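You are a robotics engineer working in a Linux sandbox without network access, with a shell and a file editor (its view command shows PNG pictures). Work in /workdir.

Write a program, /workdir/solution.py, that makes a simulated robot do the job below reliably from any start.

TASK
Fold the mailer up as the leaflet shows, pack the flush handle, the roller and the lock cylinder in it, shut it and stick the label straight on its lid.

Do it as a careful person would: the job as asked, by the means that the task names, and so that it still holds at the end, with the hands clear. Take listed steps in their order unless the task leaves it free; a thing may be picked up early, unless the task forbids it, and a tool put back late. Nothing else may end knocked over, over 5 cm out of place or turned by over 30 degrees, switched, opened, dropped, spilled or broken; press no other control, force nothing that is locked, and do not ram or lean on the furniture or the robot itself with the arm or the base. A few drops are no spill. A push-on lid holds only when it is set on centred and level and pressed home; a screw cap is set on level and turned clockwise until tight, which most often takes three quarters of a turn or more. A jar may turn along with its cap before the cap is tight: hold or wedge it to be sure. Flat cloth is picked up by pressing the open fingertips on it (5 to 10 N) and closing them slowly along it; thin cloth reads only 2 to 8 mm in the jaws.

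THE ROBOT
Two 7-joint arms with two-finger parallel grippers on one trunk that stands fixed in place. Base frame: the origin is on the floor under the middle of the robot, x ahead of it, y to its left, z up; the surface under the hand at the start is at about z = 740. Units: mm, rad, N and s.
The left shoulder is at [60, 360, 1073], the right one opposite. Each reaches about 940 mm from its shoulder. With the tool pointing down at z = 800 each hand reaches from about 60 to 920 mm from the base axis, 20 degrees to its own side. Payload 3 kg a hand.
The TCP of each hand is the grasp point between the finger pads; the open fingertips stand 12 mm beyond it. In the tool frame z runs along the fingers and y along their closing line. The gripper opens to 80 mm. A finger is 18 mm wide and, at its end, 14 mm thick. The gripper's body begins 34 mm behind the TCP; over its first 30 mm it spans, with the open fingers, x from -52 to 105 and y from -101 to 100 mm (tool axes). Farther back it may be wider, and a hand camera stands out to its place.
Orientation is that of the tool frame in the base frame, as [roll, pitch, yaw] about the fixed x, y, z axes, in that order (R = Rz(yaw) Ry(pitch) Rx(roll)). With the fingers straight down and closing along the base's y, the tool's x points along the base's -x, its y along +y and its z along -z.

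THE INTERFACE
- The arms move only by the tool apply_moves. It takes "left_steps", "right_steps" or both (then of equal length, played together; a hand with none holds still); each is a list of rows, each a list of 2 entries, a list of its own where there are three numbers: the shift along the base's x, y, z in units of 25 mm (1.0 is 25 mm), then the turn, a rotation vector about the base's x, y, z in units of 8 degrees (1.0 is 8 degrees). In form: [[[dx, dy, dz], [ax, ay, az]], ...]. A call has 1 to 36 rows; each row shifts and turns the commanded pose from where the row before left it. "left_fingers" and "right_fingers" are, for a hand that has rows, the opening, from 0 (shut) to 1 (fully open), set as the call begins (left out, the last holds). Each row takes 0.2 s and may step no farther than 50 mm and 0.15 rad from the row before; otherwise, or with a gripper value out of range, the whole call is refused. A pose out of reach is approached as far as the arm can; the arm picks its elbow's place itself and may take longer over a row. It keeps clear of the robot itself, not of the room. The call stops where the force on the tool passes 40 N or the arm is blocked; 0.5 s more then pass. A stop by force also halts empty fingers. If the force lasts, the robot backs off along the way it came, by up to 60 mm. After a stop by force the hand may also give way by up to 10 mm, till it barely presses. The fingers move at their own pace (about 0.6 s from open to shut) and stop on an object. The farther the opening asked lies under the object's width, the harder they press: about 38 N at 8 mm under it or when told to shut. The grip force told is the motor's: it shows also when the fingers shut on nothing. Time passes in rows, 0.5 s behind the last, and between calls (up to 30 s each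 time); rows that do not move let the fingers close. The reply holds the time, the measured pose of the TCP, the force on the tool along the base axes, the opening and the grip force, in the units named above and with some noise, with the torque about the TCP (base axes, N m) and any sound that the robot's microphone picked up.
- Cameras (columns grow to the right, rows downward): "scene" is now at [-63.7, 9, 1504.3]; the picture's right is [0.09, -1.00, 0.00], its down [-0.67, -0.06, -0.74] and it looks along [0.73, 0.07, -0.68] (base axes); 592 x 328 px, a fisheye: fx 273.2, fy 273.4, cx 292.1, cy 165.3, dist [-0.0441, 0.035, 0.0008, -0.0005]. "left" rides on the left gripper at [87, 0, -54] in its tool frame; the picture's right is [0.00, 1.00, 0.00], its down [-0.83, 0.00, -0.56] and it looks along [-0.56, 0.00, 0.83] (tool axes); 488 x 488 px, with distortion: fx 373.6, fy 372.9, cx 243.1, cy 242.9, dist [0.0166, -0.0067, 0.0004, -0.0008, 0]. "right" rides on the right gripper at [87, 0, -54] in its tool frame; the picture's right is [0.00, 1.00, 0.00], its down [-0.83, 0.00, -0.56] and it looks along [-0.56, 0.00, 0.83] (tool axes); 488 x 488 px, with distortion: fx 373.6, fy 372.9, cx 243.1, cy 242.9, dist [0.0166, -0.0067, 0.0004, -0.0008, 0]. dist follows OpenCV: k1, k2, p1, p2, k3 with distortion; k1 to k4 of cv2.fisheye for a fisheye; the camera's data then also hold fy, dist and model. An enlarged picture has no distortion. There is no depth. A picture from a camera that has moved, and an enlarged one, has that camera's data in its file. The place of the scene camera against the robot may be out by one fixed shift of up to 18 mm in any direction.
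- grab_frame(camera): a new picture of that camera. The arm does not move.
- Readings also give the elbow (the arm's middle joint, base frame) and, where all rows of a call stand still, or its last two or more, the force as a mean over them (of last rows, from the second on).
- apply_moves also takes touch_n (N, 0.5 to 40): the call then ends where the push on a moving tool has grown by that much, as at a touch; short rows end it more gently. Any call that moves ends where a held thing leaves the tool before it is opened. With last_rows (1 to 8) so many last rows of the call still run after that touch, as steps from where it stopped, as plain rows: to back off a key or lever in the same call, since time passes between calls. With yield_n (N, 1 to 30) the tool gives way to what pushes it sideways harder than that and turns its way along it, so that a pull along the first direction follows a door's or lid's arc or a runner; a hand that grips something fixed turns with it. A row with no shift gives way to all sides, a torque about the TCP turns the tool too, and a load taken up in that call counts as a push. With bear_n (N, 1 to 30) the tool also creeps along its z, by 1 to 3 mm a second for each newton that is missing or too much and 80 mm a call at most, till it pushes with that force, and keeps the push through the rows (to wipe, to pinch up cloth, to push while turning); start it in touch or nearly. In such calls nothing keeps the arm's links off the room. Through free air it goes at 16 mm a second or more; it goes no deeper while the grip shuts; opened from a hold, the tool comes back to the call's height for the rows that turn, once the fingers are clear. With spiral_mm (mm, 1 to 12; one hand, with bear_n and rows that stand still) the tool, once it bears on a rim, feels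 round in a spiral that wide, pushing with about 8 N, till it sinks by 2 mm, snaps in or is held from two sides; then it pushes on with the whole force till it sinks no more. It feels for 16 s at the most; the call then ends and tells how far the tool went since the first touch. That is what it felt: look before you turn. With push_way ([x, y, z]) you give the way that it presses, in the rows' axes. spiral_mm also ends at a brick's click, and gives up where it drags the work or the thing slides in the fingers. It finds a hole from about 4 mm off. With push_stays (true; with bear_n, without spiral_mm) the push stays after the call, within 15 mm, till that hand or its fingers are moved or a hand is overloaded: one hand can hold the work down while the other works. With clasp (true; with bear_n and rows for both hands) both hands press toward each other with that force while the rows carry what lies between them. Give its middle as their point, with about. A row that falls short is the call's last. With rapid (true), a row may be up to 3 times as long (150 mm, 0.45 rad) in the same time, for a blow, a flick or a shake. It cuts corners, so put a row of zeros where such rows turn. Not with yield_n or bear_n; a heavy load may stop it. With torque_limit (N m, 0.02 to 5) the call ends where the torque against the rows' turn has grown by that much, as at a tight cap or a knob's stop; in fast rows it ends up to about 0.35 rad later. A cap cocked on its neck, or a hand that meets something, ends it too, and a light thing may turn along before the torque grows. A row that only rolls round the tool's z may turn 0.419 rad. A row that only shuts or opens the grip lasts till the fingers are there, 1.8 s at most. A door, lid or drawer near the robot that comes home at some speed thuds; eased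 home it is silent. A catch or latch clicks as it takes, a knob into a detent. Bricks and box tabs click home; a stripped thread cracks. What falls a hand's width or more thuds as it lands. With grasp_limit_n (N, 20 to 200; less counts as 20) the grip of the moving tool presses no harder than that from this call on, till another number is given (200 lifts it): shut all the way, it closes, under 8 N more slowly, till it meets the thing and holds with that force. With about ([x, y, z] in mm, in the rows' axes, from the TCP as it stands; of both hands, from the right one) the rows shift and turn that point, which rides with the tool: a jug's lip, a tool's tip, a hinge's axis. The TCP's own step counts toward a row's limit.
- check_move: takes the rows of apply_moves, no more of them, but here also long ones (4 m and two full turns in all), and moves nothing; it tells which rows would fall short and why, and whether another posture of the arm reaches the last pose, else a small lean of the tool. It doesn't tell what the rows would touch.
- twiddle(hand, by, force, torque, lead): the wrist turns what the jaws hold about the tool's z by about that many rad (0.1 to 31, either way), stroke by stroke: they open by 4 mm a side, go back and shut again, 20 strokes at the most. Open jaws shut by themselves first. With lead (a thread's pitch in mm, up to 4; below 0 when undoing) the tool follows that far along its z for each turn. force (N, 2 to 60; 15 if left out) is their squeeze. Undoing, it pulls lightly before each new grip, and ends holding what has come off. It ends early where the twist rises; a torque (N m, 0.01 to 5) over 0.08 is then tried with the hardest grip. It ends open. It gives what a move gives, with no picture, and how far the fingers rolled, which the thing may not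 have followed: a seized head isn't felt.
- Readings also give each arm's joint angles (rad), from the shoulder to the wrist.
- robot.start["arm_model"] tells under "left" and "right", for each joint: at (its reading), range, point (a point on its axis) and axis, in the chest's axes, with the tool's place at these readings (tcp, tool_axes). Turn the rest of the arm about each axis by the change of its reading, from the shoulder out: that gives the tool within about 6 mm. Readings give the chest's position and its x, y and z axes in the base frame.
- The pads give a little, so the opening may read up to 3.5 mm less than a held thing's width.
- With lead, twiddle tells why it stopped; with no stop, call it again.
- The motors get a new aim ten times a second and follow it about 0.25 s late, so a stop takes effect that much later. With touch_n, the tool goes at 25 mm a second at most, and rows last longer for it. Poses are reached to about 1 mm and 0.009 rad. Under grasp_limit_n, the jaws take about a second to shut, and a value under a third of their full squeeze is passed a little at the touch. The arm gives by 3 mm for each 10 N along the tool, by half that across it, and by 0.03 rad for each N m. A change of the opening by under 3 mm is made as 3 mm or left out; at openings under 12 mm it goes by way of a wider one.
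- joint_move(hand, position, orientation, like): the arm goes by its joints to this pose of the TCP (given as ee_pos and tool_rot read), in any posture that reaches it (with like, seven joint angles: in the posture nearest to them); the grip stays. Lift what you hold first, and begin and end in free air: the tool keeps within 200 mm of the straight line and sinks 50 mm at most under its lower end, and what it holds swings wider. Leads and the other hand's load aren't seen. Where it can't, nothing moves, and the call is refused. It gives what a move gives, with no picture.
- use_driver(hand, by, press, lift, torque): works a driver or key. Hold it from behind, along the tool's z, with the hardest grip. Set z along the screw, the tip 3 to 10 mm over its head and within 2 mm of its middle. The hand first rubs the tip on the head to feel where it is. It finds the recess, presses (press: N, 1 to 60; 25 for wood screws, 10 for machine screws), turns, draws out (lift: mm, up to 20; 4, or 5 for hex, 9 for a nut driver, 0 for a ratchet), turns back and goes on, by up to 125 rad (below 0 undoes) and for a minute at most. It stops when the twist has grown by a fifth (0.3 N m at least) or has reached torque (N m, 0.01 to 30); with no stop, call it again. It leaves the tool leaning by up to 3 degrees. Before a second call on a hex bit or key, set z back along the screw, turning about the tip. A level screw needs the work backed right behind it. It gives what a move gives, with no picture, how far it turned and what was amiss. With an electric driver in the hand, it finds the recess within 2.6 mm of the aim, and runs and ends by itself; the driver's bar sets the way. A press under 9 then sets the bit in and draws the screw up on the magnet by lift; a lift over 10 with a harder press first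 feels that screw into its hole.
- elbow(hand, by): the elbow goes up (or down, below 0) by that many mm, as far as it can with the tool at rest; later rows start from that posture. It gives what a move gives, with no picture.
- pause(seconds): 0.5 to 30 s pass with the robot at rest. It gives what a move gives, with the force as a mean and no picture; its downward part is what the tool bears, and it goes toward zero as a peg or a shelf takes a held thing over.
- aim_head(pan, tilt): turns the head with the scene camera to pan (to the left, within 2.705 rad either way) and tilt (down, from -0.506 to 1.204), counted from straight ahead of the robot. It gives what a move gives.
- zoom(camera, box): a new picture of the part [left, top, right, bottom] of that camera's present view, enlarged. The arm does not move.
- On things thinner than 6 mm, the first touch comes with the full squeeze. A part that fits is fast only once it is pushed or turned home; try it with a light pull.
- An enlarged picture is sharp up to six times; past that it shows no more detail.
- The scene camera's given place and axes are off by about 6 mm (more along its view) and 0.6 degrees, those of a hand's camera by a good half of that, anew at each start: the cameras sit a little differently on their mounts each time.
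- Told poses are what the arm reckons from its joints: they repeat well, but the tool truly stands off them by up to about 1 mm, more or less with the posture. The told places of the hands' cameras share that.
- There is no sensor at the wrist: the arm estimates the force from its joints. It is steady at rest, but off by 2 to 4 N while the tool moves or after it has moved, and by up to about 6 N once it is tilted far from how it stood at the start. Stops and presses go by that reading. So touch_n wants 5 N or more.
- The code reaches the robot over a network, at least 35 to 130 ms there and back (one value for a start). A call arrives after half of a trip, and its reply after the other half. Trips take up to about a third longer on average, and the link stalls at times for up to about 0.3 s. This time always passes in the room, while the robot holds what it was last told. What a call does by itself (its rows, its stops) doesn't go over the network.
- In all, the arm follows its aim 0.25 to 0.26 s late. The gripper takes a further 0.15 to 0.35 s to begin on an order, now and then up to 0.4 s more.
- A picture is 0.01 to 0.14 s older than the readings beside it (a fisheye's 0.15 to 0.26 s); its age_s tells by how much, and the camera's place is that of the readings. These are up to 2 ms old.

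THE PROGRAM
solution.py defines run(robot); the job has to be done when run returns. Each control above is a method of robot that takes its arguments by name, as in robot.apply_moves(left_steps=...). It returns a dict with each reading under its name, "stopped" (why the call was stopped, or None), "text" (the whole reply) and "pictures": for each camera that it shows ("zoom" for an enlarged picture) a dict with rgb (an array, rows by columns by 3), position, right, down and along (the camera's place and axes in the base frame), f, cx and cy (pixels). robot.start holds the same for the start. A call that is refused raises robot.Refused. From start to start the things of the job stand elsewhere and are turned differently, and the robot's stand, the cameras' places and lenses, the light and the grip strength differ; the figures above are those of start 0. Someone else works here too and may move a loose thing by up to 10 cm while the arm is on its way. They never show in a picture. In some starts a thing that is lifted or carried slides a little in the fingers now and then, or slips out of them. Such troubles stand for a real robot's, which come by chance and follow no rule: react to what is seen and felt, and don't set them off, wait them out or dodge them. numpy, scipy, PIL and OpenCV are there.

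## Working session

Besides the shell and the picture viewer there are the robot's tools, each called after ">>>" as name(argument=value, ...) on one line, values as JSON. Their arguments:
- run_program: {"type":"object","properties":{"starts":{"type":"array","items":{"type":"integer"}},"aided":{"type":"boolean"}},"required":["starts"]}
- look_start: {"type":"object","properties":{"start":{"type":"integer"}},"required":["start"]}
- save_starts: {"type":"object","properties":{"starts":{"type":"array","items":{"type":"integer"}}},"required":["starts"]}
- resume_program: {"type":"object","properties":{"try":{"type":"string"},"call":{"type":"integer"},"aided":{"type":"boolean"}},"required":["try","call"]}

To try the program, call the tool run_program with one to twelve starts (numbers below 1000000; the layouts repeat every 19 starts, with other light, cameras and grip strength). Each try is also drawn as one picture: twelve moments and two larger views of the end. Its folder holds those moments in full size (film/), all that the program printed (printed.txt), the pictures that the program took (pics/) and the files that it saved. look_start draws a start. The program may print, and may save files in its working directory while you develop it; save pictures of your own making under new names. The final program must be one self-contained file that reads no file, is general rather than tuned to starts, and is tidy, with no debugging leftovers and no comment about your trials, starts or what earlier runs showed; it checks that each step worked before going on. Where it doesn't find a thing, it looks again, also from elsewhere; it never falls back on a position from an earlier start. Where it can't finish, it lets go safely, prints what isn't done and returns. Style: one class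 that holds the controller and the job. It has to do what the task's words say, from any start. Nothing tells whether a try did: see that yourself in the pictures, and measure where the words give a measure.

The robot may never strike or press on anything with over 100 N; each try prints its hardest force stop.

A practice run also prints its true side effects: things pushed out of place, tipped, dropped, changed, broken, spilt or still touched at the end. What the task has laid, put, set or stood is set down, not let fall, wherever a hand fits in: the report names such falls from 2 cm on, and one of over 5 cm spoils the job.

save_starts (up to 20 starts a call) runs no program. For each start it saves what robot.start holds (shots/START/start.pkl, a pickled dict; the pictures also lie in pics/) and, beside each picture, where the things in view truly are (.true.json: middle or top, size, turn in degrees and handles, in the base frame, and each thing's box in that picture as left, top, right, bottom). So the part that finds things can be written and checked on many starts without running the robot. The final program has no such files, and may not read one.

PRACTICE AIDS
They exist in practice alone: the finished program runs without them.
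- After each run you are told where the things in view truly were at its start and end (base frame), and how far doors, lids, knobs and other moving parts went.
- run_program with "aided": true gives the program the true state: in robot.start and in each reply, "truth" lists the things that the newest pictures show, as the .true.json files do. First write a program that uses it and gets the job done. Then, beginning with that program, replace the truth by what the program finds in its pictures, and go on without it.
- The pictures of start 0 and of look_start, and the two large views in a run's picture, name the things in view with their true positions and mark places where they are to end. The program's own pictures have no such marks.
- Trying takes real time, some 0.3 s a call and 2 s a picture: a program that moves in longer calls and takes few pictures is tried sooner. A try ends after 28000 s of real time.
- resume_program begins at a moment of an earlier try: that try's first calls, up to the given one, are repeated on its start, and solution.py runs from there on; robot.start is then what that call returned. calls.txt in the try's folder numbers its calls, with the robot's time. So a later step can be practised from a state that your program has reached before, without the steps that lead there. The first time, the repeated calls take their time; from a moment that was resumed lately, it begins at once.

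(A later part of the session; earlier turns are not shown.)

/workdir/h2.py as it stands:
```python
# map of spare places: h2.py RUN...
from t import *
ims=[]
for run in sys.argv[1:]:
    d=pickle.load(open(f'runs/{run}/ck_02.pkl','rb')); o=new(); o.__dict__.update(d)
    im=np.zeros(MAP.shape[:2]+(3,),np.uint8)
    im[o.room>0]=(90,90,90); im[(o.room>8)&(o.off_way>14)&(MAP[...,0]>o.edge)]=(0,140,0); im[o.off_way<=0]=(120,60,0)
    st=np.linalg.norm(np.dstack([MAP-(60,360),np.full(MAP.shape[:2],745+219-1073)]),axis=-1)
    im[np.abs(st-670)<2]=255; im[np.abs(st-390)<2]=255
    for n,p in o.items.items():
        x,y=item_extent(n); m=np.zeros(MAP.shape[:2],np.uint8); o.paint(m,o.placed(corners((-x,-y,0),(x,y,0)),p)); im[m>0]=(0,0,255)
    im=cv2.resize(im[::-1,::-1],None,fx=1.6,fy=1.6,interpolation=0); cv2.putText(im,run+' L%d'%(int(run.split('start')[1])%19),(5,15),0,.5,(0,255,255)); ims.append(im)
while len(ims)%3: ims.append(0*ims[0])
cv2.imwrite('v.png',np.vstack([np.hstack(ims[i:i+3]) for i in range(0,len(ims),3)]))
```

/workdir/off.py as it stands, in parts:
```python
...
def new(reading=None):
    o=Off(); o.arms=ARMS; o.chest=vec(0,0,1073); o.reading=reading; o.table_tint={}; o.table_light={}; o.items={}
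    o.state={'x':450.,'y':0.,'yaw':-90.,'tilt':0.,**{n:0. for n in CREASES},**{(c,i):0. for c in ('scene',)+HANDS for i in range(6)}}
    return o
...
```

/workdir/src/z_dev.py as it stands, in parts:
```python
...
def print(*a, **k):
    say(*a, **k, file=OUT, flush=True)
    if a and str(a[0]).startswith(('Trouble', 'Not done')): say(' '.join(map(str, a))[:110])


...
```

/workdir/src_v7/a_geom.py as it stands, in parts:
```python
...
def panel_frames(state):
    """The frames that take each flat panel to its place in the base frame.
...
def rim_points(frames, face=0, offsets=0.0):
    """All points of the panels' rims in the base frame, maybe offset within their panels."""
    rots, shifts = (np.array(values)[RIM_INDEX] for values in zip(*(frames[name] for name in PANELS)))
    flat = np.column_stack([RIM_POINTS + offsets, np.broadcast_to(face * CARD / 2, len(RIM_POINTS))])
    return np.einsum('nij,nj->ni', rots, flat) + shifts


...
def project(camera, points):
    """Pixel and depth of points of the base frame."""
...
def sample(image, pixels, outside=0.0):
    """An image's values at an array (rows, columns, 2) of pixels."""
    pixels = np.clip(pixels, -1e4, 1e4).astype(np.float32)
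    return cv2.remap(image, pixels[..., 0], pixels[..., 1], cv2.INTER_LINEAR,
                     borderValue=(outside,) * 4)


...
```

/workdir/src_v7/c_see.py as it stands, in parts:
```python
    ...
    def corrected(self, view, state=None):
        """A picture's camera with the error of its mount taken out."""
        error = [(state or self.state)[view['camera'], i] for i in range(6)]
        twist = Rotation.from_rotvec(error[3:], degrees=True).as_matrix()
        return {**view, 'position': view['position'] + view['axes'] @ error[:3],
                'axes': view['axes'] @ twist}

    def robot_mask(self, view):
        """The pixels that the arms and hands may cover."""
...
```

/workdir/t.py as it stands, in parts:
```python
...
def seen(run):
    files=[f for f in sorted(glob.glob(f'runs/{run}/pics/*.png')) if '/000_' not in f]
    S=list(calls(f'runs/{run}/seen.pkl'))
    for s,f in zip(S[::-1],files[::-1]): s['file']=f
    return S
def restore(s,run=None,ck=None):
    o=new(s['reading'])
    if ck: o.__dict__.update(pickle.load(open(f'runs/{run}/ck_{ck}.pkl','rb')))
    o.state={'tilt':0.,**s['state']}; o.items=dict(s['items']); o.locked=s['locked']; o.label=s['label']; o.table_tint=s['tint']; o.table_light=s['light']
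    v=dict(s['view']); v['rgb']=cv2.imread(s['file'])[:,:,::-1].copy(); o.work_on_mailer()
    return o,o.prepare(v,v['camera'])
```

```bash
cd /workdir && python3 h2.py 110_start3801 110_start3800 110_start3803 110_start3804 110_start3811 110_start3813 && cp v.png /tmp/maps.png && python3 - <<'EOF'
from t import *
S=[s for s in seen('110_start3801') if 75<=s['view']['n']<=102]
print([(s['view']['n'],s['view']['camera'],s['where'][13:60]) for s in S])
ims=[]
for s in S:
    if s['view']['n'] in (77,78,79,100) or s['view']['camera']=='left':
        o,v=restore(s,'110_start3801','02'); im=v['rgb'][:,:,::-1].copy(); im[v['hidden']]=im[v['hidden']]*0.6
        ims.append(cv2.resize(im,(500,int(500*im.shape[0]/im.shape[1]))))
ims=[np.pad(i,((0,500-i.shape[0]),(0,0),(0,0))) for i in ims]
while len(ims)%4: ims.append(0*ims[0])
cv2.imwrite('v.png',np.vstack([np.hstack(ims[i:i+4]) for i in range(0,len(ims),4)]))
EOF
```

```text
[(75, 'scene', '< table_picture:1101 < seek:1106 < seek_label:1'), (76, 'scene', '< find_things:1125 < make_room:1140 < my_attemp'), (77, 'scene', '< table_picture:1101 < seek:1106 < seek_item:11'), (81, 'left', '< view_from:1032 < seek:1110 < seek_item:1120'), (83, 'scene', '< table_picture:1101 < seek:1106 < seek_item:11'), (86, 'left', '< view_from:1032 < seek:1110 < seek_item:1120'), (90, 'left', '< view_from:1032 < seek:1110 < seek_item:1120'), (94, 'left', '< view_from:1032 < seek:1110 < seek_item:1120'), (97, 'scene', '< mailer_picture:702 < look:1072 < look:2144'), (98, 'scene', '< table_picture:1101 < seek:1106 < seek_label:1'), (99, 'scene', '< find_things:1125 < make_room:1140 < my_attemp'), (100, 'scene', '< table_picture:1101 < seek:1106 < seek_item:11'), (101, 'scene', '< table_picture:1101 < seek:1106 < seek_item:11'), (102, 'scene', '< table_picture:1101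 < seek:1106 < seek_item:11')]
```

View /tmp/maps.png

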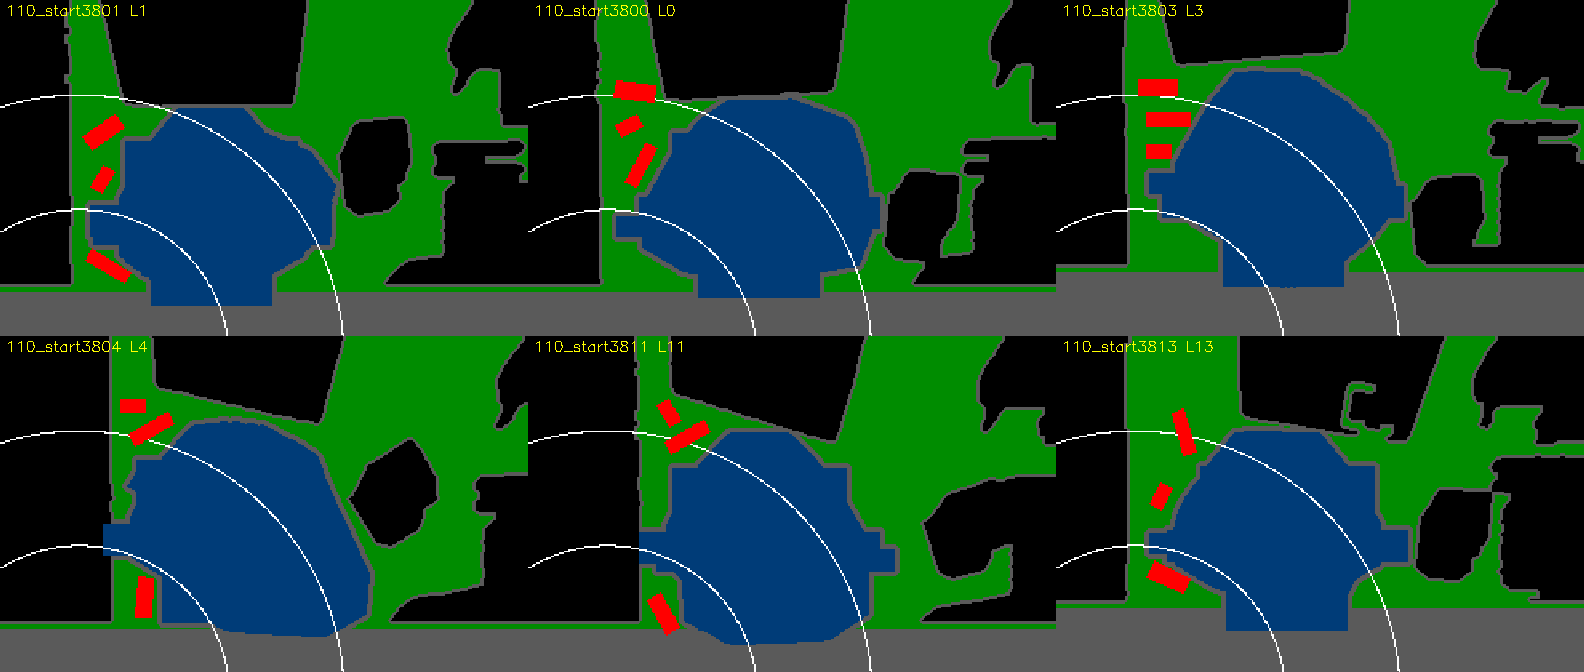

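View /workdir/v.png

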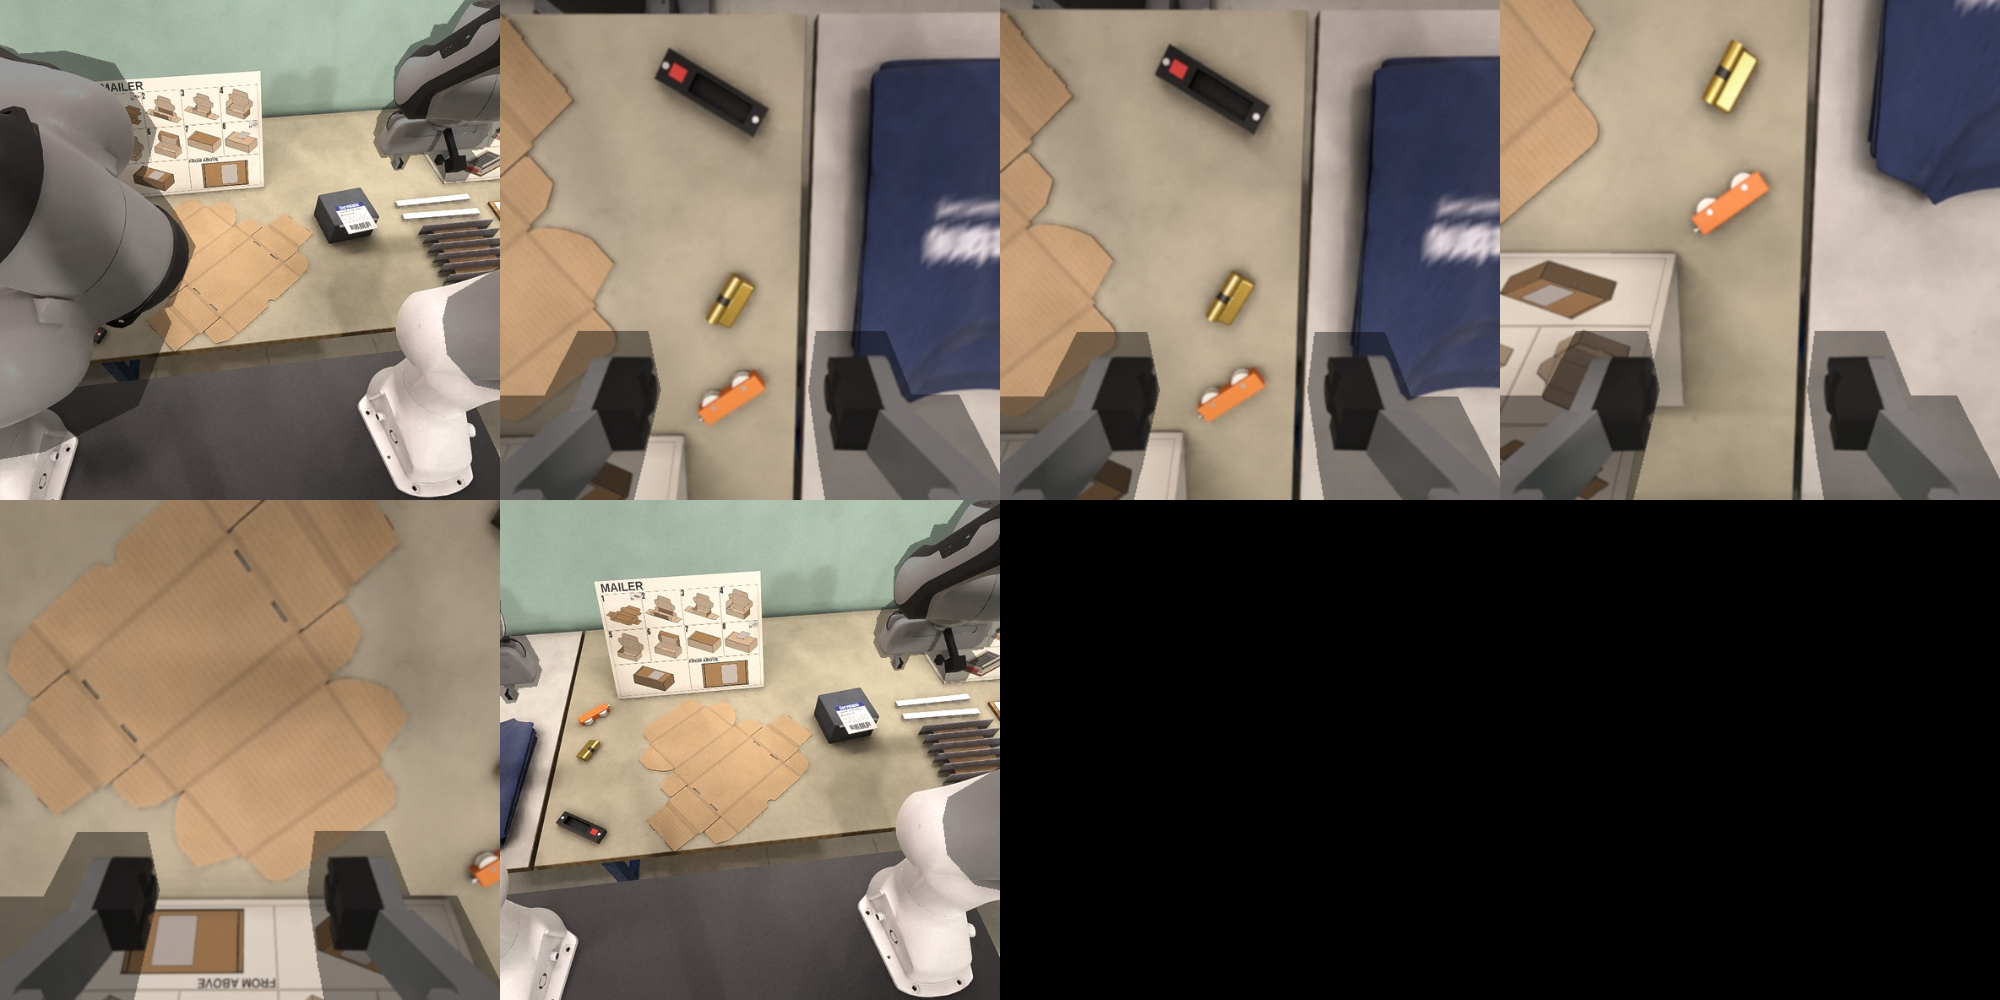

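```bash
cd /workdir && cat > i2.py <<'EOF'
from t import *
rows=[]
for run in sorted(glob.glob('runs/110_start*')):
    run=run[5:]
    for s in seen(run):
        if s['view']['camera']=='scene' and 'look' in s['where']:
            r=s['reading']; o=new(r); o.state=s['state']; v=dict(s['view']); im=cv2.imread(s['file']); v['rgb']=im
            h=o.robot_mask(v); px=project(o.corrected(v),rim_points(panel_frames(o.state)))[0]
            rows.append((r['left_elbow'][1],-r['right_elbow'][1],sample(np.uint8(h),px[None]).mean(),int(run[-4:]),s['view']['n']))
rows=np.array(rows); m=rows[:,:2].min(1)
for a in range(100,520,40):
    k=(m>=a)&(m<a+40)
    if k.any(): print(a,k.sum(),np.percentile(rows[k,2],[50,90,100]).round(2))
print(rows[rows[:,2]>0.15])
EOF
python3 i2.py; for s in 3804 3807 3811 3813 3815; do echo == $s; grep -n -B7 -A3 "^Trouble" runs/110_start$s/log.txt | grep -v posture | sed 's/:[0-9][0-9][0-9]*//g' | cut -c1-215 | head -42; done
```

```text
140 2 [0. 0. 0.]
180 8 [0. 0. 0.]
220 9 [0. 0. 0.]
260 3 [0. 0. 0.]
300 4 [0. 0. 0.]
340 180 [0. 0. 0.]
380 15 [0. 0. 0.]
420 11 [0. 0. 0.]
460 1 [0. 0. 0.]
500 5 [0. 0. 0.]
[[ 644.9   642.9     0.23 3800.    364.  ]
 [  91.9   371.1     0.21 3801.     74.  ]
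 [ 652.9   612.9     0.29 3801.    351.  ]
 [ 651.    631.9     0.23 3803.    363.  ]
 [ 650.9   579.      0.25 3804.    273.  ]
 [ 650.    655.8     0.23 3806.    291.  ]
 [ 615.    575.9     0.29 3807.    290.  ]
 [ 644.    586.      0.24 3808.    273.  ]
 [ 651.1   571.      0.24 3810.    257.  ]
 [ 650.    640.9     0.24 3811.    321.  ]
 [ 649.9   640.      0.24 3813.    283.  ]
 [ 645.    566.      0.25 3815.    287.  ]]
== 3804
76-  [417] aside roller [304.5 197.1  -3.7] [704.  45.  60.] 35
77-  [420] locate roller [304.7 196.6  -3.6] changed 1 err [ 5.7 -4.4] 0
78-  [431] locate roller [701.9  45.9  57.3] changed 3 err [-7.1 -3.1] 0
79-  [434] locate roller [701.8  46.   57.3] changed 0 err [-7.2 -3. ] 0
80-  [436] locate roller [701.8  45.3  57.2] changed 1 err [-7.2 -3.7] 0
81-  [442] NOT unmoved [443.3 -10.7 -91.5] [511.0, -77.0, -141.0] unmoved < pack < my_attempt
82-  [442] raised at pack 
83:Trouble in packing the roller: the mailer has been moved
84-  [452] look 0.92 moved[ 67.7 -66.3 -49.5] err[-2.   0.3 -0.3]  
86-  [456] in_tray roller False (array([-234.8,   28.4,    8. ]), 0, 17)
== 3807
22-04 creasing the front wall @128 t=219 cpu=12
23-  [129] suit left -0.23 True [528. 240. 810.] suit < travel < approach < rock_forward
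25-  [131] suit right 0.22 True [ 525. -111.  810.] suit < travel < approach < rock_forward
26-  [137] ease left -0.27 [-1.8  0.3  2.   2.9 -1.4  0.4  1.5] rock_forward < my_attempt
27-  [138] ! left hand out of reach, approached as far as the arm can: row 9 (row 9: joint 7 at its end (1 is at the shoulder); short by 5.0 mm and 0.017 rad) rock_forward < my_attempt
28-  [138] raised at rock_forward 
29:Trouble in creasing the front wall: a hand fell short of its way
30-  [143] look 0.81 moved[ 41. -30.   3.] err[ 1.4 -0.6 -0.1]  
32-  [145] suit left 0.22 True [554. 218. 810.] suit < travel < approach < rock_forward
== 3811
27-  [81] ease left 0.15 [ 0.9 -0.   0.1  3.   0.   0.1 -2.2] go < travel < approach < slide_blank
28-  [90] look 0.92 moved[-3.  0. -1.] err[ 0.  -0.5  0.3]  
29-  [91] look 0.92 moved[-0.   0.5 -0.3] err[-0.3 -0.6  0.3]  
30-02 creasing the right inner wall @91 t=147 cpu=11
31-  [92] suit right 0.40 True [ 392. -322.  765.] suit < travel < approach < raise_flap
33-  [110] look 0.93 moved[ 0.3 -4.4  0.7] err[ 0.6 -0.6 -0.4]  Rtop=-1(+6) Rinner=0(-4)
34:Trouble in creasing the right inner wall: not folded far enough: right inner
35-  [112] look 0.91 moved[-0.6  0.6  0.4] err[ 0.7 -0.8 -0.4]  Rtop=-1(+6) Rinner=0(-3)
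37-  [114] suit right 0.45 True [ 394. -327.  765.] suit < travel < approach < raise_flap
38-  [131] look 0.91 moved[-0.7 -4.2  0.4] err[ 0.3 -0.6 -0.3]  Rtop=9(-3) Rinner=92(+5)
39-03 creasing the left inner wall @131 t=242 cpu=13
41-  [139] STOP stopped in row 3 (left hand): the force on the tool passed its limit at 40 N (the readings @ raise_flap < crease_inner_wall < my_attempt
42-        l p[-258.    0.   13.] e[ 3.1  0.2 -1.1] F[-3.  1.  1.] o20.0 q[-0.9  0.9  1.1  2.6 -1.6  0.7  1.5] | r p[173.   2.  25.] e[-0.7  0.1 -0.9] F[-1. -1. -0.] o2.6 q[-1.1  0.9  1.1  2.7 -1.6  0.8  1.3]
43-  [139] raised at raise_flap < crease_inner_wall 
44:Trouble in creasing the left inner wall: stopped in row 3 (left hand): the force on the tool passed its limit at 40 N (the readings are from after the stop); the commanded pose is now the measured one
45-  [144] look 0.92 moved[-0.3  0.6  0.3] err[ 0.6 -0.5 -0.1]  Rinner=84(+9)
46-  [163] look 0.91 moved[0.4 1.5 0.1] err[ 0.3 -0.8 -0.1]  Rtop=7(-6) Rinner=83(+8)
47-04 creasing the front wall @163 t=306 cpu=15
--
53-  [175] ease left 0.39 [ 1.4  0.4 -0.6  2.9  0.4 -0.5  0.5] rock_forward < my_attempt
54-  [180] look 0.87 moved[0. 1. 0.] err[ 0.5 -0.8  0.1]  Ltop=6(-3) Linner=84(+11) Rinner=85(+7)
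55-  FAULT mailer belief [-34.9 -49.5]
56-05 folding the right back ear @180 t=352 cpu=16
57-  [183] STOP stopped in row 11 (left hand): the force on the tool passed its limit at 40 N (the reading @ go < travel < approach < raise_flap
58-        r p[196.  75.  63.] e[-153.5    1.4 -177.5] F[-2.  0. -1.] o39.7 q[-1.1  1.2  1.3  2.2 -1.1  1.4  1. ]
59-  [183] raised at go < travel < approach < raise_flap 
60:Trouble in folding the right back ear: stopped in row 11 (left hand): the force on the tool passed its limit at 40 N (the readings are from after the stop); the commanded pose is now the measured one
61-  [190] look 0.88 moved[17.4 50.4  2.9] err[-0.1 -0.8  0.3]  Linner=92(+7) Rinner=85(+7)
62-  [208] look 0.90 moved[-0.9 -2.2 -0.3] err[ 0.7 -0.6  0.1]  Linner=92(+7) Rbe=87(+0) Rinner=85(+7)
63-06 folding the left back ear @208 t=403 cpu=18
--
109-  [470] locate roller [265.1 220.4  29. ] changed 1 err [ 7.1 -1.6] 0
110-  [481] locate roller [440.1 232.2  -5.1] changed 5 err [ 5.1 -4.8] -0
112-  [488] locate roller [440.6 232.3 174.9] changed 1 err [ 5.6 -4.7] -0
113-  FAULT drop
114-  [496] raised at carry < my_carry < pack 
115:Trouble in packing the roller: the item slipped out of the fingers
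116-  [500] look 0.74 moved[ 0.3  0.3 -0.4] err[-0.2  0.   0.3]  
117-  [503] in_tray roller False (array([-249.1,   -4.4,    8. ]), 0, 88)
118-  [506] locate roller [439.  221.   -5.4] changed 11 err [ 5. -5.] -0
--
123-  [543] in_tray lock cylinder True (array([-20.6, -32. ,  10. ]), 8, 0)
== 3813
16-  [75] look 0.94 moved[ 2.  0. -1.] err[ 0.1  1.1 -0.2]  
17-  [76] look 0.94 moved[-0.1 -1.1  0.2] err[ 0.5  1.2 -0.2]  
18-02 creasing the right inner wall @76 t=132 cpu=12
19-  [82] STOP stopped in row 4 (right hand): the force on the tool passed its limit at 40 N (the reading @ raise_flap < crease_inner_wall < my_attempt
20-        l p[-256.   -0.   12.] e[ 5.2 -0.1 -0.3] F[-1.  1. -1.] o20.0 q[-1.2  1.   1.1  2.5 -1.6  0.9  1.2] | r p[256.  -0.  13.] e[-5.  -0.2 -0.6] F[-1.  1.  1.] o20.0 q[-0.9  0.8  1.   2.5 -1.4  0.6  1.3]
21-  [82] raised at raise_flap < crease_inner_wall 
22:Trouble in creasing the right inner wall: stopped in row 4 (right hand): the force on the tool passed its limit at 40 N (the readings are from after the stop); the commanded pose is now the measured one
23-  [87] look 0.94 moved[-0.5 -0.2  0.2] err[ 0.6  0.7 -0.2]  Rinner=0(+1)
24-  [105] look 0.91 moved[ 0.4 -5.7  0.2] err[ 0.6  1.6 -0. ]  Rinner=92(+9)
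25-03 creasing the left inner wall @105 t=187 cpu=13
--
53-  FAULT mailer belief [ 38.5 -36.3]
54-11 rolling up the right side @254 t=553 cpu=21
55-  [255] REFUSED joint_move it found no way there; nothing moved
57-  [259] NOT unmoved [462.6 -56.  -85.8] [439.0, -20.0, -91.0] unmoved < approach < pinch < hold_handle
58-  [263] look 0.89 moved[-23.6  36.   -5.2] err[ 0.2  0.4 -0.2]  
59-  [263] raised at approach < pinch < hold_handle < fold_right_side 
60:Trouble in rolling up the right side: the mailer has been moved
61-  [265] look 0.88 moved[-0.2 -0.4  0.2] err[ 0.3  0.5 -0.2]  
63-  [283] look 0.91 moved[ 0.7 -2.5  0.2] err[-0.1  1.6 -0.2]  front=82(+0) back=25(-2) Rbe=87(+2) Rfe=80(+2) Rtop=6(+2)
--
93-  [447] in_tray roller True (array([55.7,  6. , 11. ]), 0, 90)
94-  [449] look 0.86 moved[-0.5 -2.1  0.7] err[ 0.4  1.8 -0.7]  
95-18 packing the lock cylinder @449 t=958 cpu=31
97-  FAULT drop
98-  [463] raised at carry < my_carry < pack 
99:Trouble in packing the lock cylinder: the item slipped out of the fingers
100-  [467] look 0.85 moved[-0.4 -1.8  0.7] err[ 0.4  1.9 -0.7]  
101-  [470] in_tray lock cylinder False (array([-284.9,   38.8,    7. ]), 8, -55)
--
107-  [516] look 0.80 moved[-1.4 -1.8  0.6] err[ 0.4  1.1 -0.9]  lid=-13(+3) tuck=54(+0) Lwing=89(-1)
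108-  FAULT mailer belief [ 18.3 -57.8]
109-20 shutting the lid @516 t=1081 cpu=36
111-  [521] NOT unmoved [ 441.4  -74.7 -103.3] [430.0, -18.0, -97.0] unmoved < approach < shut_lid < my_attempt
112-  [525] look 0.86 moved[-11.4  56.7   6.3] err[ 0.4  2.  -0.8]  
113-  [525] raised at approach < shut_lid 
114:Trouble in shutting the lid: the mailer has been moved
115-  [532] look 0.81 moved[-0.4 -2.   0.8] err[ 0.7  1.1 -0.8]  lid=-13(+3)
117-  [549] look 0.73 moved[-0.7 -1.1 -0.2] err[ 0.2  0.6 -0.2]  lid=91(-2) tuck=88(+2)
== 3815
13-  [73] look 0.90 moved[3. 0. 1.] err[ 1.1 -0.1 -0.8]  
14-  [74] look 0.91 moved[-1.1  0.1  0.8] err[ 1.6  0.2 -0.8]  
15-02 creasing the right inner wall @74 t=112 cpu=11
16-  [92] look 0.89 moved[ 0.4 -4.2  0.8] err[ 1.2  0.6 -0.6]  Rinner=92(+6)
17-03 creasing the left inner wall @92 t=153 cpu=11
18-  [111] look 0.79 moved[-1.2  0.4  0.6] err[ 1.7  0.7 -0.7]  Linner=13(-8) Rinner=83(+14)
19:Trouble in creasing the left inner wall: not folded far enough: left inner
20-  [113] look 0.81 moved[-1.7 -0.7  0.7] err[ 1.5  0.5 -0.7]  Linner=13(-8) Rinner=83(+12)
21-  [132] look 0.90 moved[-0.5  0.5 -0.3] err[ 1.5  0.1 -0. ]  Linner=92(+5) Rinner=82(+10)
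22-  FAULT mailer belief [90.5 28.6]
23-04 creasing the front wall @132 t=242 cpu=12
24-  [133] suit left 0.18 True [568. 196. 810.] suit < travel < approach < rock_forward
26-  [135] suit right 0.17 True [ 596. -153.  810.] suit < travel < approach < rock_forward
27-  [137] NOT unmoved [521.8  16.7 -85.5] [466.0, -12.0, -90.0] unmoved < approach < rock_forward < my_attempt
28-  [141] look 0.92 moved[-55.8 -28.7  -4.5] err[ 1.2 -0.  -0. ]  Rtop=7(-7) Rinner=82(+10)
29-  [141] raised at approach < rock_forward 
30:Trouble in creasing the front wall: the mailer has been moved
31-  [143] look 0.93 moved[-1.2  0.   0. ] err[ 1.4  0.1 -0. ]  Rtop=7(-7) Rinner=82(+9)
32-  [144] suit left 0.20 True [528. 164. 810.] suit < travel < approach < rock_forward
33-  [145] suit right 0.19 True [ 528. -187.  810.] suit < travel < approach < rock_forward
--
73-  FAULT mailer belief [-54.5  22.9]
74-  FAULT item belief [-54.5  22.9]
75-16 packing the flush handle @408 t=850 cpu=27
77-  [412] locate flush handle [715.4 199.9 119.9] changed 58 err [-1.6 -0.1] -0
78-  [423] NOT unmoved [ 428.     7.9 -100.3] [460.0, -14.0, -95.0] unmoved < pack < my_attempt
79-  [423] raised at pack 
80:Trouble in packing the flush handle: the mailer has been moved
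81-  [431] look 0.77 moved[ 32.  -21.9   5.3] err[ 1.1 -0.6 -0. ]  Rwing=91(+10)
82-  [434] in_tray flush handle False (array([-236.1,  236.2,    8. ]), 0, 35)
83-  [453] in_tray flush handle True (array([-32.5,   9.1,  11. ]), 0, 0)
--
107-  FAULT mailer belief [ 4.4 50.5]
108-22 pressing the label down @561 t=1124 cpu=45
109-  [562] label 60.5 [459.3 -35.5 264.8] (array([ 68. , -13.6,  60. ]), -95.0, 2, 'rel 0') mine -13.1
110-Not done well: the label is not straight on the lid
111-  [565] NOT unmoved [464.1  32.2 -82.1] [461.0, -17.0, -95.0] unmoved < approach < press_label < my_attempt
112-  [569] look 0.66 moved[ -3.1 -49.2 -12.9] err[ 0.5 -1.2 -0.2]  Rtop=86(+3)
113-  [569] raised at approach < press_label 
114:Trouble in pressing the label down: the mailer has been moved
115-  [571] look 0.68 moved[-0.5  1.2  0.2] err[ 0.3 -1.2 -0.1]  
116-  [572] label 60.5 [459.1 -35.8 264.7] (array([18.9,  0.4, 60. ]), -95.0, 2, 'rel 0') mine -0.2
```

```bash
cd /workdir && : > exp.py && wc -l src/* && cat src/a_geom.py
```

```text
   307 src/a_geom.py
   284 src/b_ctl.py
   276 src/c_see.py
   159 src/d_things.py
   374 src/e_open.py
   300 src/f_fold.py
   346 src/g_finish.py
   177 src/z_dev.py
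  2223 total
"""Fold a roll-end mailer with two arms, pack it, shut it and label it.

Lengths are in mm and angles in degrees. A pose is a pair (position, rotation) of a
hand's TCP. Unless said otherwise it is given in the mailer's frame: the origin lies on
the table under the middle of the mailer's base, x runs to its right, y toward its lid.
"""
import itertools
import re
from contextlib import suppress
from functools import partial

import cv2
import numpy as np
from scipy.optimize import minimize
from scipy.spatial.transform import Rotation

TABLE = 740.0
CARD = 3.0
WRIST = 207.0
HANDS = ('left', 'right')
SIDE = {'left': -1, 'right': 1}
OTHER = {'left': 'right', 'right': 'left'}


def vec(*values):
    return np.array(values, float)


def sin(angle):
    return np.sin(np.radians(angle))


def cos(angle):
    return np.cos(np.radians(angle))


def wrap(angle, period=360):
    return (angle + period / 2) % period - period / 2


def turn(axis, angle):
    return Rotation.from_euler(axis, angle, degrees=True)


def axes(z, x):
    """The rotation whose z axis is z and whose x axis lies nearest to x."""
    z = np.array(z, float) / np.linalg.norm(z)
    x = np.array(x, float) - z * np.dot(x, z)
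    x /= np.linalg.norm(x)
    return Rotation.from_matrix(np.stack([x, np.cross(z, x), z], 1))


def at(point, rot, spot=(0, 0, 12)):
    """The pose that brings a spot of the tool (its fingertips, if not given) to a point."""
    return np.array(point, float) - rot.apply(np.array(spot, float)), rot


def about(pose, centre, rot):
    centre = np.array(centre, float)
    return centre + rot.apply(pose[0] - centre), rot * pose[1]


def shifted(pose, dx=0.0, dy=0.0, dz=0.0):
    return pose[0] + vec(dx, dy, dz), pose[1]


def back(pose, distance):
    """The pose drawn back along the fingers."""
    return pose[0] - pose[1].apply([0, 0, distance]), pose[1]


def stride(start, end, step, spin):
    """How many steps of at most step mm and spin rad lead from one pose to another."""
    return int(np.ceil(max(1, np.linalg.norm(end[0] - start[0]) / step,
                           (end[1] * start[1].inv()).magnitude() / spin)))


def between(start, end, count):
    """Evenly spaced poses after one pose, up to another."""
    twist = (end[1] * start[1].inv()).as_rotvec()
    return [(start[0] + (end[0] - start[0]) * share, Rotation.from_rotvec(twist * share) * start[1])
            for share in np.arange(1, count + 1) / count]


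def listed(path):
    return path if isinstance(path, list) else [path]


def apart(place, other):
    """How far, at most, the mailer's corners are from where they would be at another place."""
    return np.linalg.norm(place[:2] - other[:2]) + 2 * abs(wrap(place[2] - other[2]))


def corners(low, high):
    return np.array(list(itertools.product(*zip(low, high))), float)


def lattice(low, high, spacing=25):
    """Points that cover a rectangle on the table."""
    xs, ys = (np.linspace(a, b, int((b - a) / spacing) + 2) for a, b in zip(low, high))
    return np.array([(x, y, 0) for x in xs for y in ys])


def mirrored(half):
    return half + [(-x, y) for x, y in reversed(half)]


def blank_panels():
    """name: (parent, a point of its crease, the axis that folds it up, its flat outline)"""
    panels = {
        'base': (None, None, None, mirrored([(108.3, -56.5), (108.3, 56.5)])),
        'front': ('base', (0, -56.5), (-1, 0), mirrored([(104.8, -115.5), (104.8, -56.5)])),
        'back': ('base', (0, 56.5), (1, 0), mirrored([(104.8, 56.5), (104.8, 115.5)])),
        'lid': ('back', (0, 115.5), (1, 0), mirrored([(97, 115.5), (97, 225)])),
        'tuck': ('lid', (0, 225), (1, 0),
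                 mirrored([(91.5, 225), (91, 256), (88, 267), (80, 274.5), (69, 277)])),
    }
    ear = [(104.8, 58.5), (156, 60), (156, 97), (131, 111), (104.8, 113.5)]
    sides = {
        'back ear': ('back', 104.8, ear),
        'front ear': ('front', 104.8, [(x, -y) for x, y in ear]),
        'outer': ('base', 108.3, [(108.3, -57.5), (167.3, -57.5), (167.3, 57.5), (108.3, 57.5)]),
        'top': ('outer', 167.3, [(167.3, -54), (174.2, -54), (174.2, 54), (167.3, 54)]),
        'inner': ('top', 174.2, [(174.2, -53.5), (230.5, -51.5), (230.5, 51.5), (174.2, 53.5)]),
        'wing': ('lid', 97, [(97, 117), (107, 120.5), (120.5, 130), (136, 147.5), (146, 165),
                             (146, 201.5), (97, 216)]),
    }
    for hand, s in SIDE.items():
        for name, (parent, crease, outline) in sides.items():
            parent = parent if parent in panels else f'{hand} {parent}'
            panels[f'{hand} {name}'] = (parent, (s * crease, 0), (0, -s),
                                        [(s * x, y) for x, y in outline])
    return panels


def rim_of(panels, spacing=5.0):
    """Points along the rims of all panels: each one's panel, place, and way outward."""
    names, points, outs = [], [], []
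    for name, (_, _, _, outline) in panels.items():
        outline = np.array(outline, float)
        for start, end in zip(outline, np.roll(outline, -1, 0)):
            length = np.linalg.norm(end - start)
            out = (end - start)[::-1] * (1, -1) / length
            count = max(1, int(length / spacing))
            names += [name] * count
            points += [start + (end - start) * (i + 0.5) / count for i in range(count)]
            outs += [out * np.sign(out @ (start - outline.mean(0)))] * count
    return np.array(names), np.array(points), np.array(outs)


def inside(outline, points, margin=0.0):
    """Whether points lie within a convex outline, by a margin."""
    outline = np.array(outline, float)
    inward = (np.roll(outline, -1, 0) - outline)[:, ::-1] * (1, -1)
    inward /= np.linalg.norm(inward, axis=1, keepdims=True)
    inward *= np.sign(inward[0] @ (outline.mean(0) - outline[0]))
    return (points @ inward.T - (outline * inward).sum(1)).min(1) > margin


PANELS = blank_panels()
CREASES = [name for name in PANELS if name != 'base']
RIM_PANELS, RIM_POINTS, RIM_OUTS = rim_of(PANELS)
RIM_INDEX = np.array([list(PANELS).index(name) for name in RIM_PANELS])
CUT = ~np.any([inside(panel[3], RIM_POINTS + 0.5 * RIM_OUTS) for panel in PANELS.values()], 0)
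BLANK = np.array([(x, y, 0) for panel in PANELS.values() for x, y in panel[3]])


def hinged(frame, crease, axis, angle):
    """A frame (rotation matrix, shift) turned about a level line through a point of its own."""
    cross = np.array([[0, 0, axis[1]], [0, 0, -axis[0]], [-axis[1], axis[0], 0]], float)
    rot, crease = np.eye(3) + sin(angle) * cross + (1 - cos(angle)) * cross @ cross, vec(*crease, 0)
    return frame[0] @ rot, frame[1] + frame[0] @ (crease - rot @ crease)


def panel_frames(state):
    """The frames that take each flat panel to its place in the base frame.

    The lid's weight can tilt the base up about the back wall's crease, so that wall's
    angle counts from the table.
    """
    c, s = cos(state['yaw']), sin(state['yaw'])
    level = np.array([[c, -s, 0], [s, c, 0], [0, 0, 1]]), vec(state['x'], state['y'], TABLE + CARD / 2)
    frames = {'base': hinged(level, *PANELS['back'][1:3], -state['tilt'])}
    for name in CREASES:
        parent, crease, axis, _ = PANELS[name]
        frames[name] = hinged(level if name == 'back' else frames[parent], crease, axis, state[name])
    return frames


def panel_points(frames, name, points, face=0):
    """Points of a flat panel in the base frame; face is 1 inside, -1 outside, 0 between."""
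    rot, shift = frames[name]
    return np.array(points, float) @ rot[:, :2].T + shift + rot[:, 2] * face * CARD / 2


def rim_points(frames, face=0, offsets=0.0):
    """All points of the panels' rims in the base frame, maybe offset within their panels."""
    rots, shifts = (np.array(values)[RIM_INDEX] for values in zip(*(frames[name] for name in PANELS)))
    flat = np.column_stack([RIM_POINTS + offsets, np.broadcast_to(face * CARD / 2, len(RIM_POINTS))])
    return np.einsum('nij,nj->ni', rots, flat) + shifts


def hand_boxes(opening):
    """Boxes (low corner, high corner) in the tool frame that hold a hand, fingers first."""
    boxes = []
    for s in (-1, 1):
        for thick, z0, z1 in ((14, -7, 12), (24, -34, -7)):
            y0, y1 = sorted((s * opening / 2, s * (opening / 2 + thick)))
            boxes.append(((-10, y0, z0), (10, y1, z1)))
    return boxes + [((-22, -101, -66), (22, 101, -34)), ((-32, -101, -100), (32, 101, -48)),
                    ((-52, -18, -86), (-28, 18, -42)), ((28, -15, -85), (112, 15, -42)),
                    ((-50, -50, -230), (50, 50, -100))]


def project(camera, points):
    """Pixel and depth of points of the base frame."""
    local = (np.asarray(points, float) - camera['position']) @ camera['axes']
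    depth = local[..., 2]
    a, b = (local[..., i] / np.maximum(depth, 1e-3) for i in (0, 1))
    square = a * a + b * b
    if camera.get('model') == 'fisheye':
        radius = np.sqrt(square) + 1e-12
        angle = np.arctan(radius)
        gain = angle * np.polyval([*camera['dist'][::-1], 1], angle ** 2) / radius
        a, b = a * gain, b * gain
    elif camera.get('dist') is not None:
        k1, k2, p1, p2, k3 = camera['dist']
        gain = np.polyval([k3, k2, k1, 1], np.minimum(square, 1.5))
        a, b = (a * gain + 2 * p1 * a * b + p2 * (square + 2 * a * a),
                b * gain + 2 * p2 * a * b + p1 * (square + 2 * b * b))
    return np.stack([camera['f'] * a + camera['cx'],
                     camera.get('fy', camera['f']) * b + camera['cy']], -1), depth


def homography(view):
    """The matrix that takes a direction to its pixel in a picture without distortion."""
    return np.array([[view['f'], 0, view['cx']], [0, view['f'], view['cy']], [0, 0, 1]]) @ view['axes'].T


def sample(image, pixels, outside=0.0):
    """An image's values at an array (rows, columns, 2) of pixels."""
    pixels = np.clip(pixels, -1e4, 1e4).astype(np.float32)
    return cv2.remap(image, pixels[..., 0], pixels[..., 1], cv2.INTER_LINEAR,
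                     borderValue=(outside,) * 4)


def fill(mask, pixels, convex=False):
    """Paint a polygon, or the hull of some pixels, into a mask."""
    pixels = np.round(np.clip(pixels, -1e4, 1e4) * 16).astype(np.int32)
    cv2.fillPoly(mask, [cv2.convexHull(pixels) if convex else pixels], 1, shift=4)


def chroma(rgb, blur=0.8):
    """Redness and yellowness, which shadows hardly change, and the log of the brightness."""
    log = np.log(cv2.GaussianBlur(rgb.astype(np.float32), (0, 0), blur) + 4)
    return np.stack([log[..., 0] - log[..., 1], log[..., 1] - log[..., 2], log[..., 1]], -1)


def over(values, level, softness=0.1):
    """How far some values lie over a level, from 0 to 1."""
    return np.clip(0.5 + (values - level) / (2 * softness), 0, 1).astype(np.float32)


BALL = np.array([v / np.linalg.norm(v) for v in itertools.product((-1, 0, 1), repeat=3) if any(v)])
CARD_TINT = vec(0.12, 0.125)
CELL = 4.0
MAP = np.stack(np.meshgrid(np.arange(120, 960, CELL), np.arange(-760, 560, CELL), indexing='ij'), -1)
ACROSS = axes([0, 0, -1], [0, -1, 0])
ALONG = {hand: axes([0, 0, -1], [s, 0, 0]) for hand, s in SIDE.items()}
NEUTRAL = axes([0, 0, -1], [-1, 0, 0])
# joint angles of a parked arm: with the elbow up, out by 55, 75 and 35 degrees, in by 15 and 25
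POSTURES = (vec(0, -0.2, 0, 2.6, 0, 0.8, 0), vec(-1.86, 0.95, 1.82, 2.52, -1.01, 1.2, 0.63),
            vec(-1.76, 1.28, 1.81, 2.5, -1.21, 1.48, 0.75), vec(-2.01, 0.63, 1.91, 2.56, -0.74, 0.97, 0.45),
            vec(2.24, 0.35, -2.33, 2.59, 0.34, 0.83, -0.35), vec(1.99, 0.48, -2.08, 2.57, 0.54, 0.89, -0.5))
ITEMS = {'flush handle': (110, 32, 17), 'roller': (82, 23, 17), 'lock cylinder': (60, 32, 14)}
# width in the jaws, whether it is taken by its length, how far from its middle
GRIPS = {'flush handle': (32, False, 20), 'roller': (23, False, 0), 'lock cylinder': (60, True, 0)}
# in the tray: the fingertips' place, the hand's turn, how far the jaws part, a last shift
BERTHS = {'flush handle': ((-53, 8, 25.5), turn('x', 12) * ALONG['left'], 6.4, 0),
          'roller': ((60, 0, 19), ACROSS, 11, 9),
          'lock cylinder': ((-20, -28, 19), ACROSS, 8, 0)}
# a flap's length, where along it it is pushed, how far it is bent, the jaws' opening,
# how far the hand tilts at the end and how far it leans from the start
FLAPS = {'inner': (55.8, 0, 172, 20, 0, 0), 'back ear': (51.2, 76, 143, 40, 15, 22)}
CAMERA_PLACE, CAMERA_VIEW = vec(87, 0, -54), vec(-0.56, 0, 0.83)
HAND_HULL = np.concatenate([corners(*box) for box in hand_boxes(80)])
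HAND_POINTS = np.concatenate([lattice((-32, -101), (32, 101)), lattice((-52, -18), (112, 18))])
BLANK_POINTS = np.array([(x, y, 0) for x, y in RIM_POINTS[::4]] + list(BLANK))
WORK_LANES = lattice((-305, -60), (305, 148))
SQUEEZE_LANES = np.concatenate([lattice((-365, -34), (365, 34)), lattice((-282, -112), (282, 128))])
PIVOT = vec(0, 40, 0)
FRONT_CREASE, BACK_CREASE, LID_CREASE = vec(0, -56.5, 1.5), vec(0, 56.5, 1.5), vec(0, 56.5, 60.5)
LABEL = (76, 90)
LABEL_HEIGHT = 75.0
LABEL_CARRIED = 180.0  # the least height of the hand from which it hangs
LABEL_END = 30.0  # the stiff part at its near end
# ways to hold the label: how far the hand is swung round to the right, and its camera's side
HOLDS = ((0, 1), (20, 1), (0, -1), (25, -1), (45, -1))


def item_extent(name):
    """Half the length and width that an item may take up, the roller's wheels included."""
    return vec(49, 20) if name == 'roller' else vec(*ITEMS[name][:2]) / 2


class Trouble(Exception):
    """A step did not go as it should."""
```

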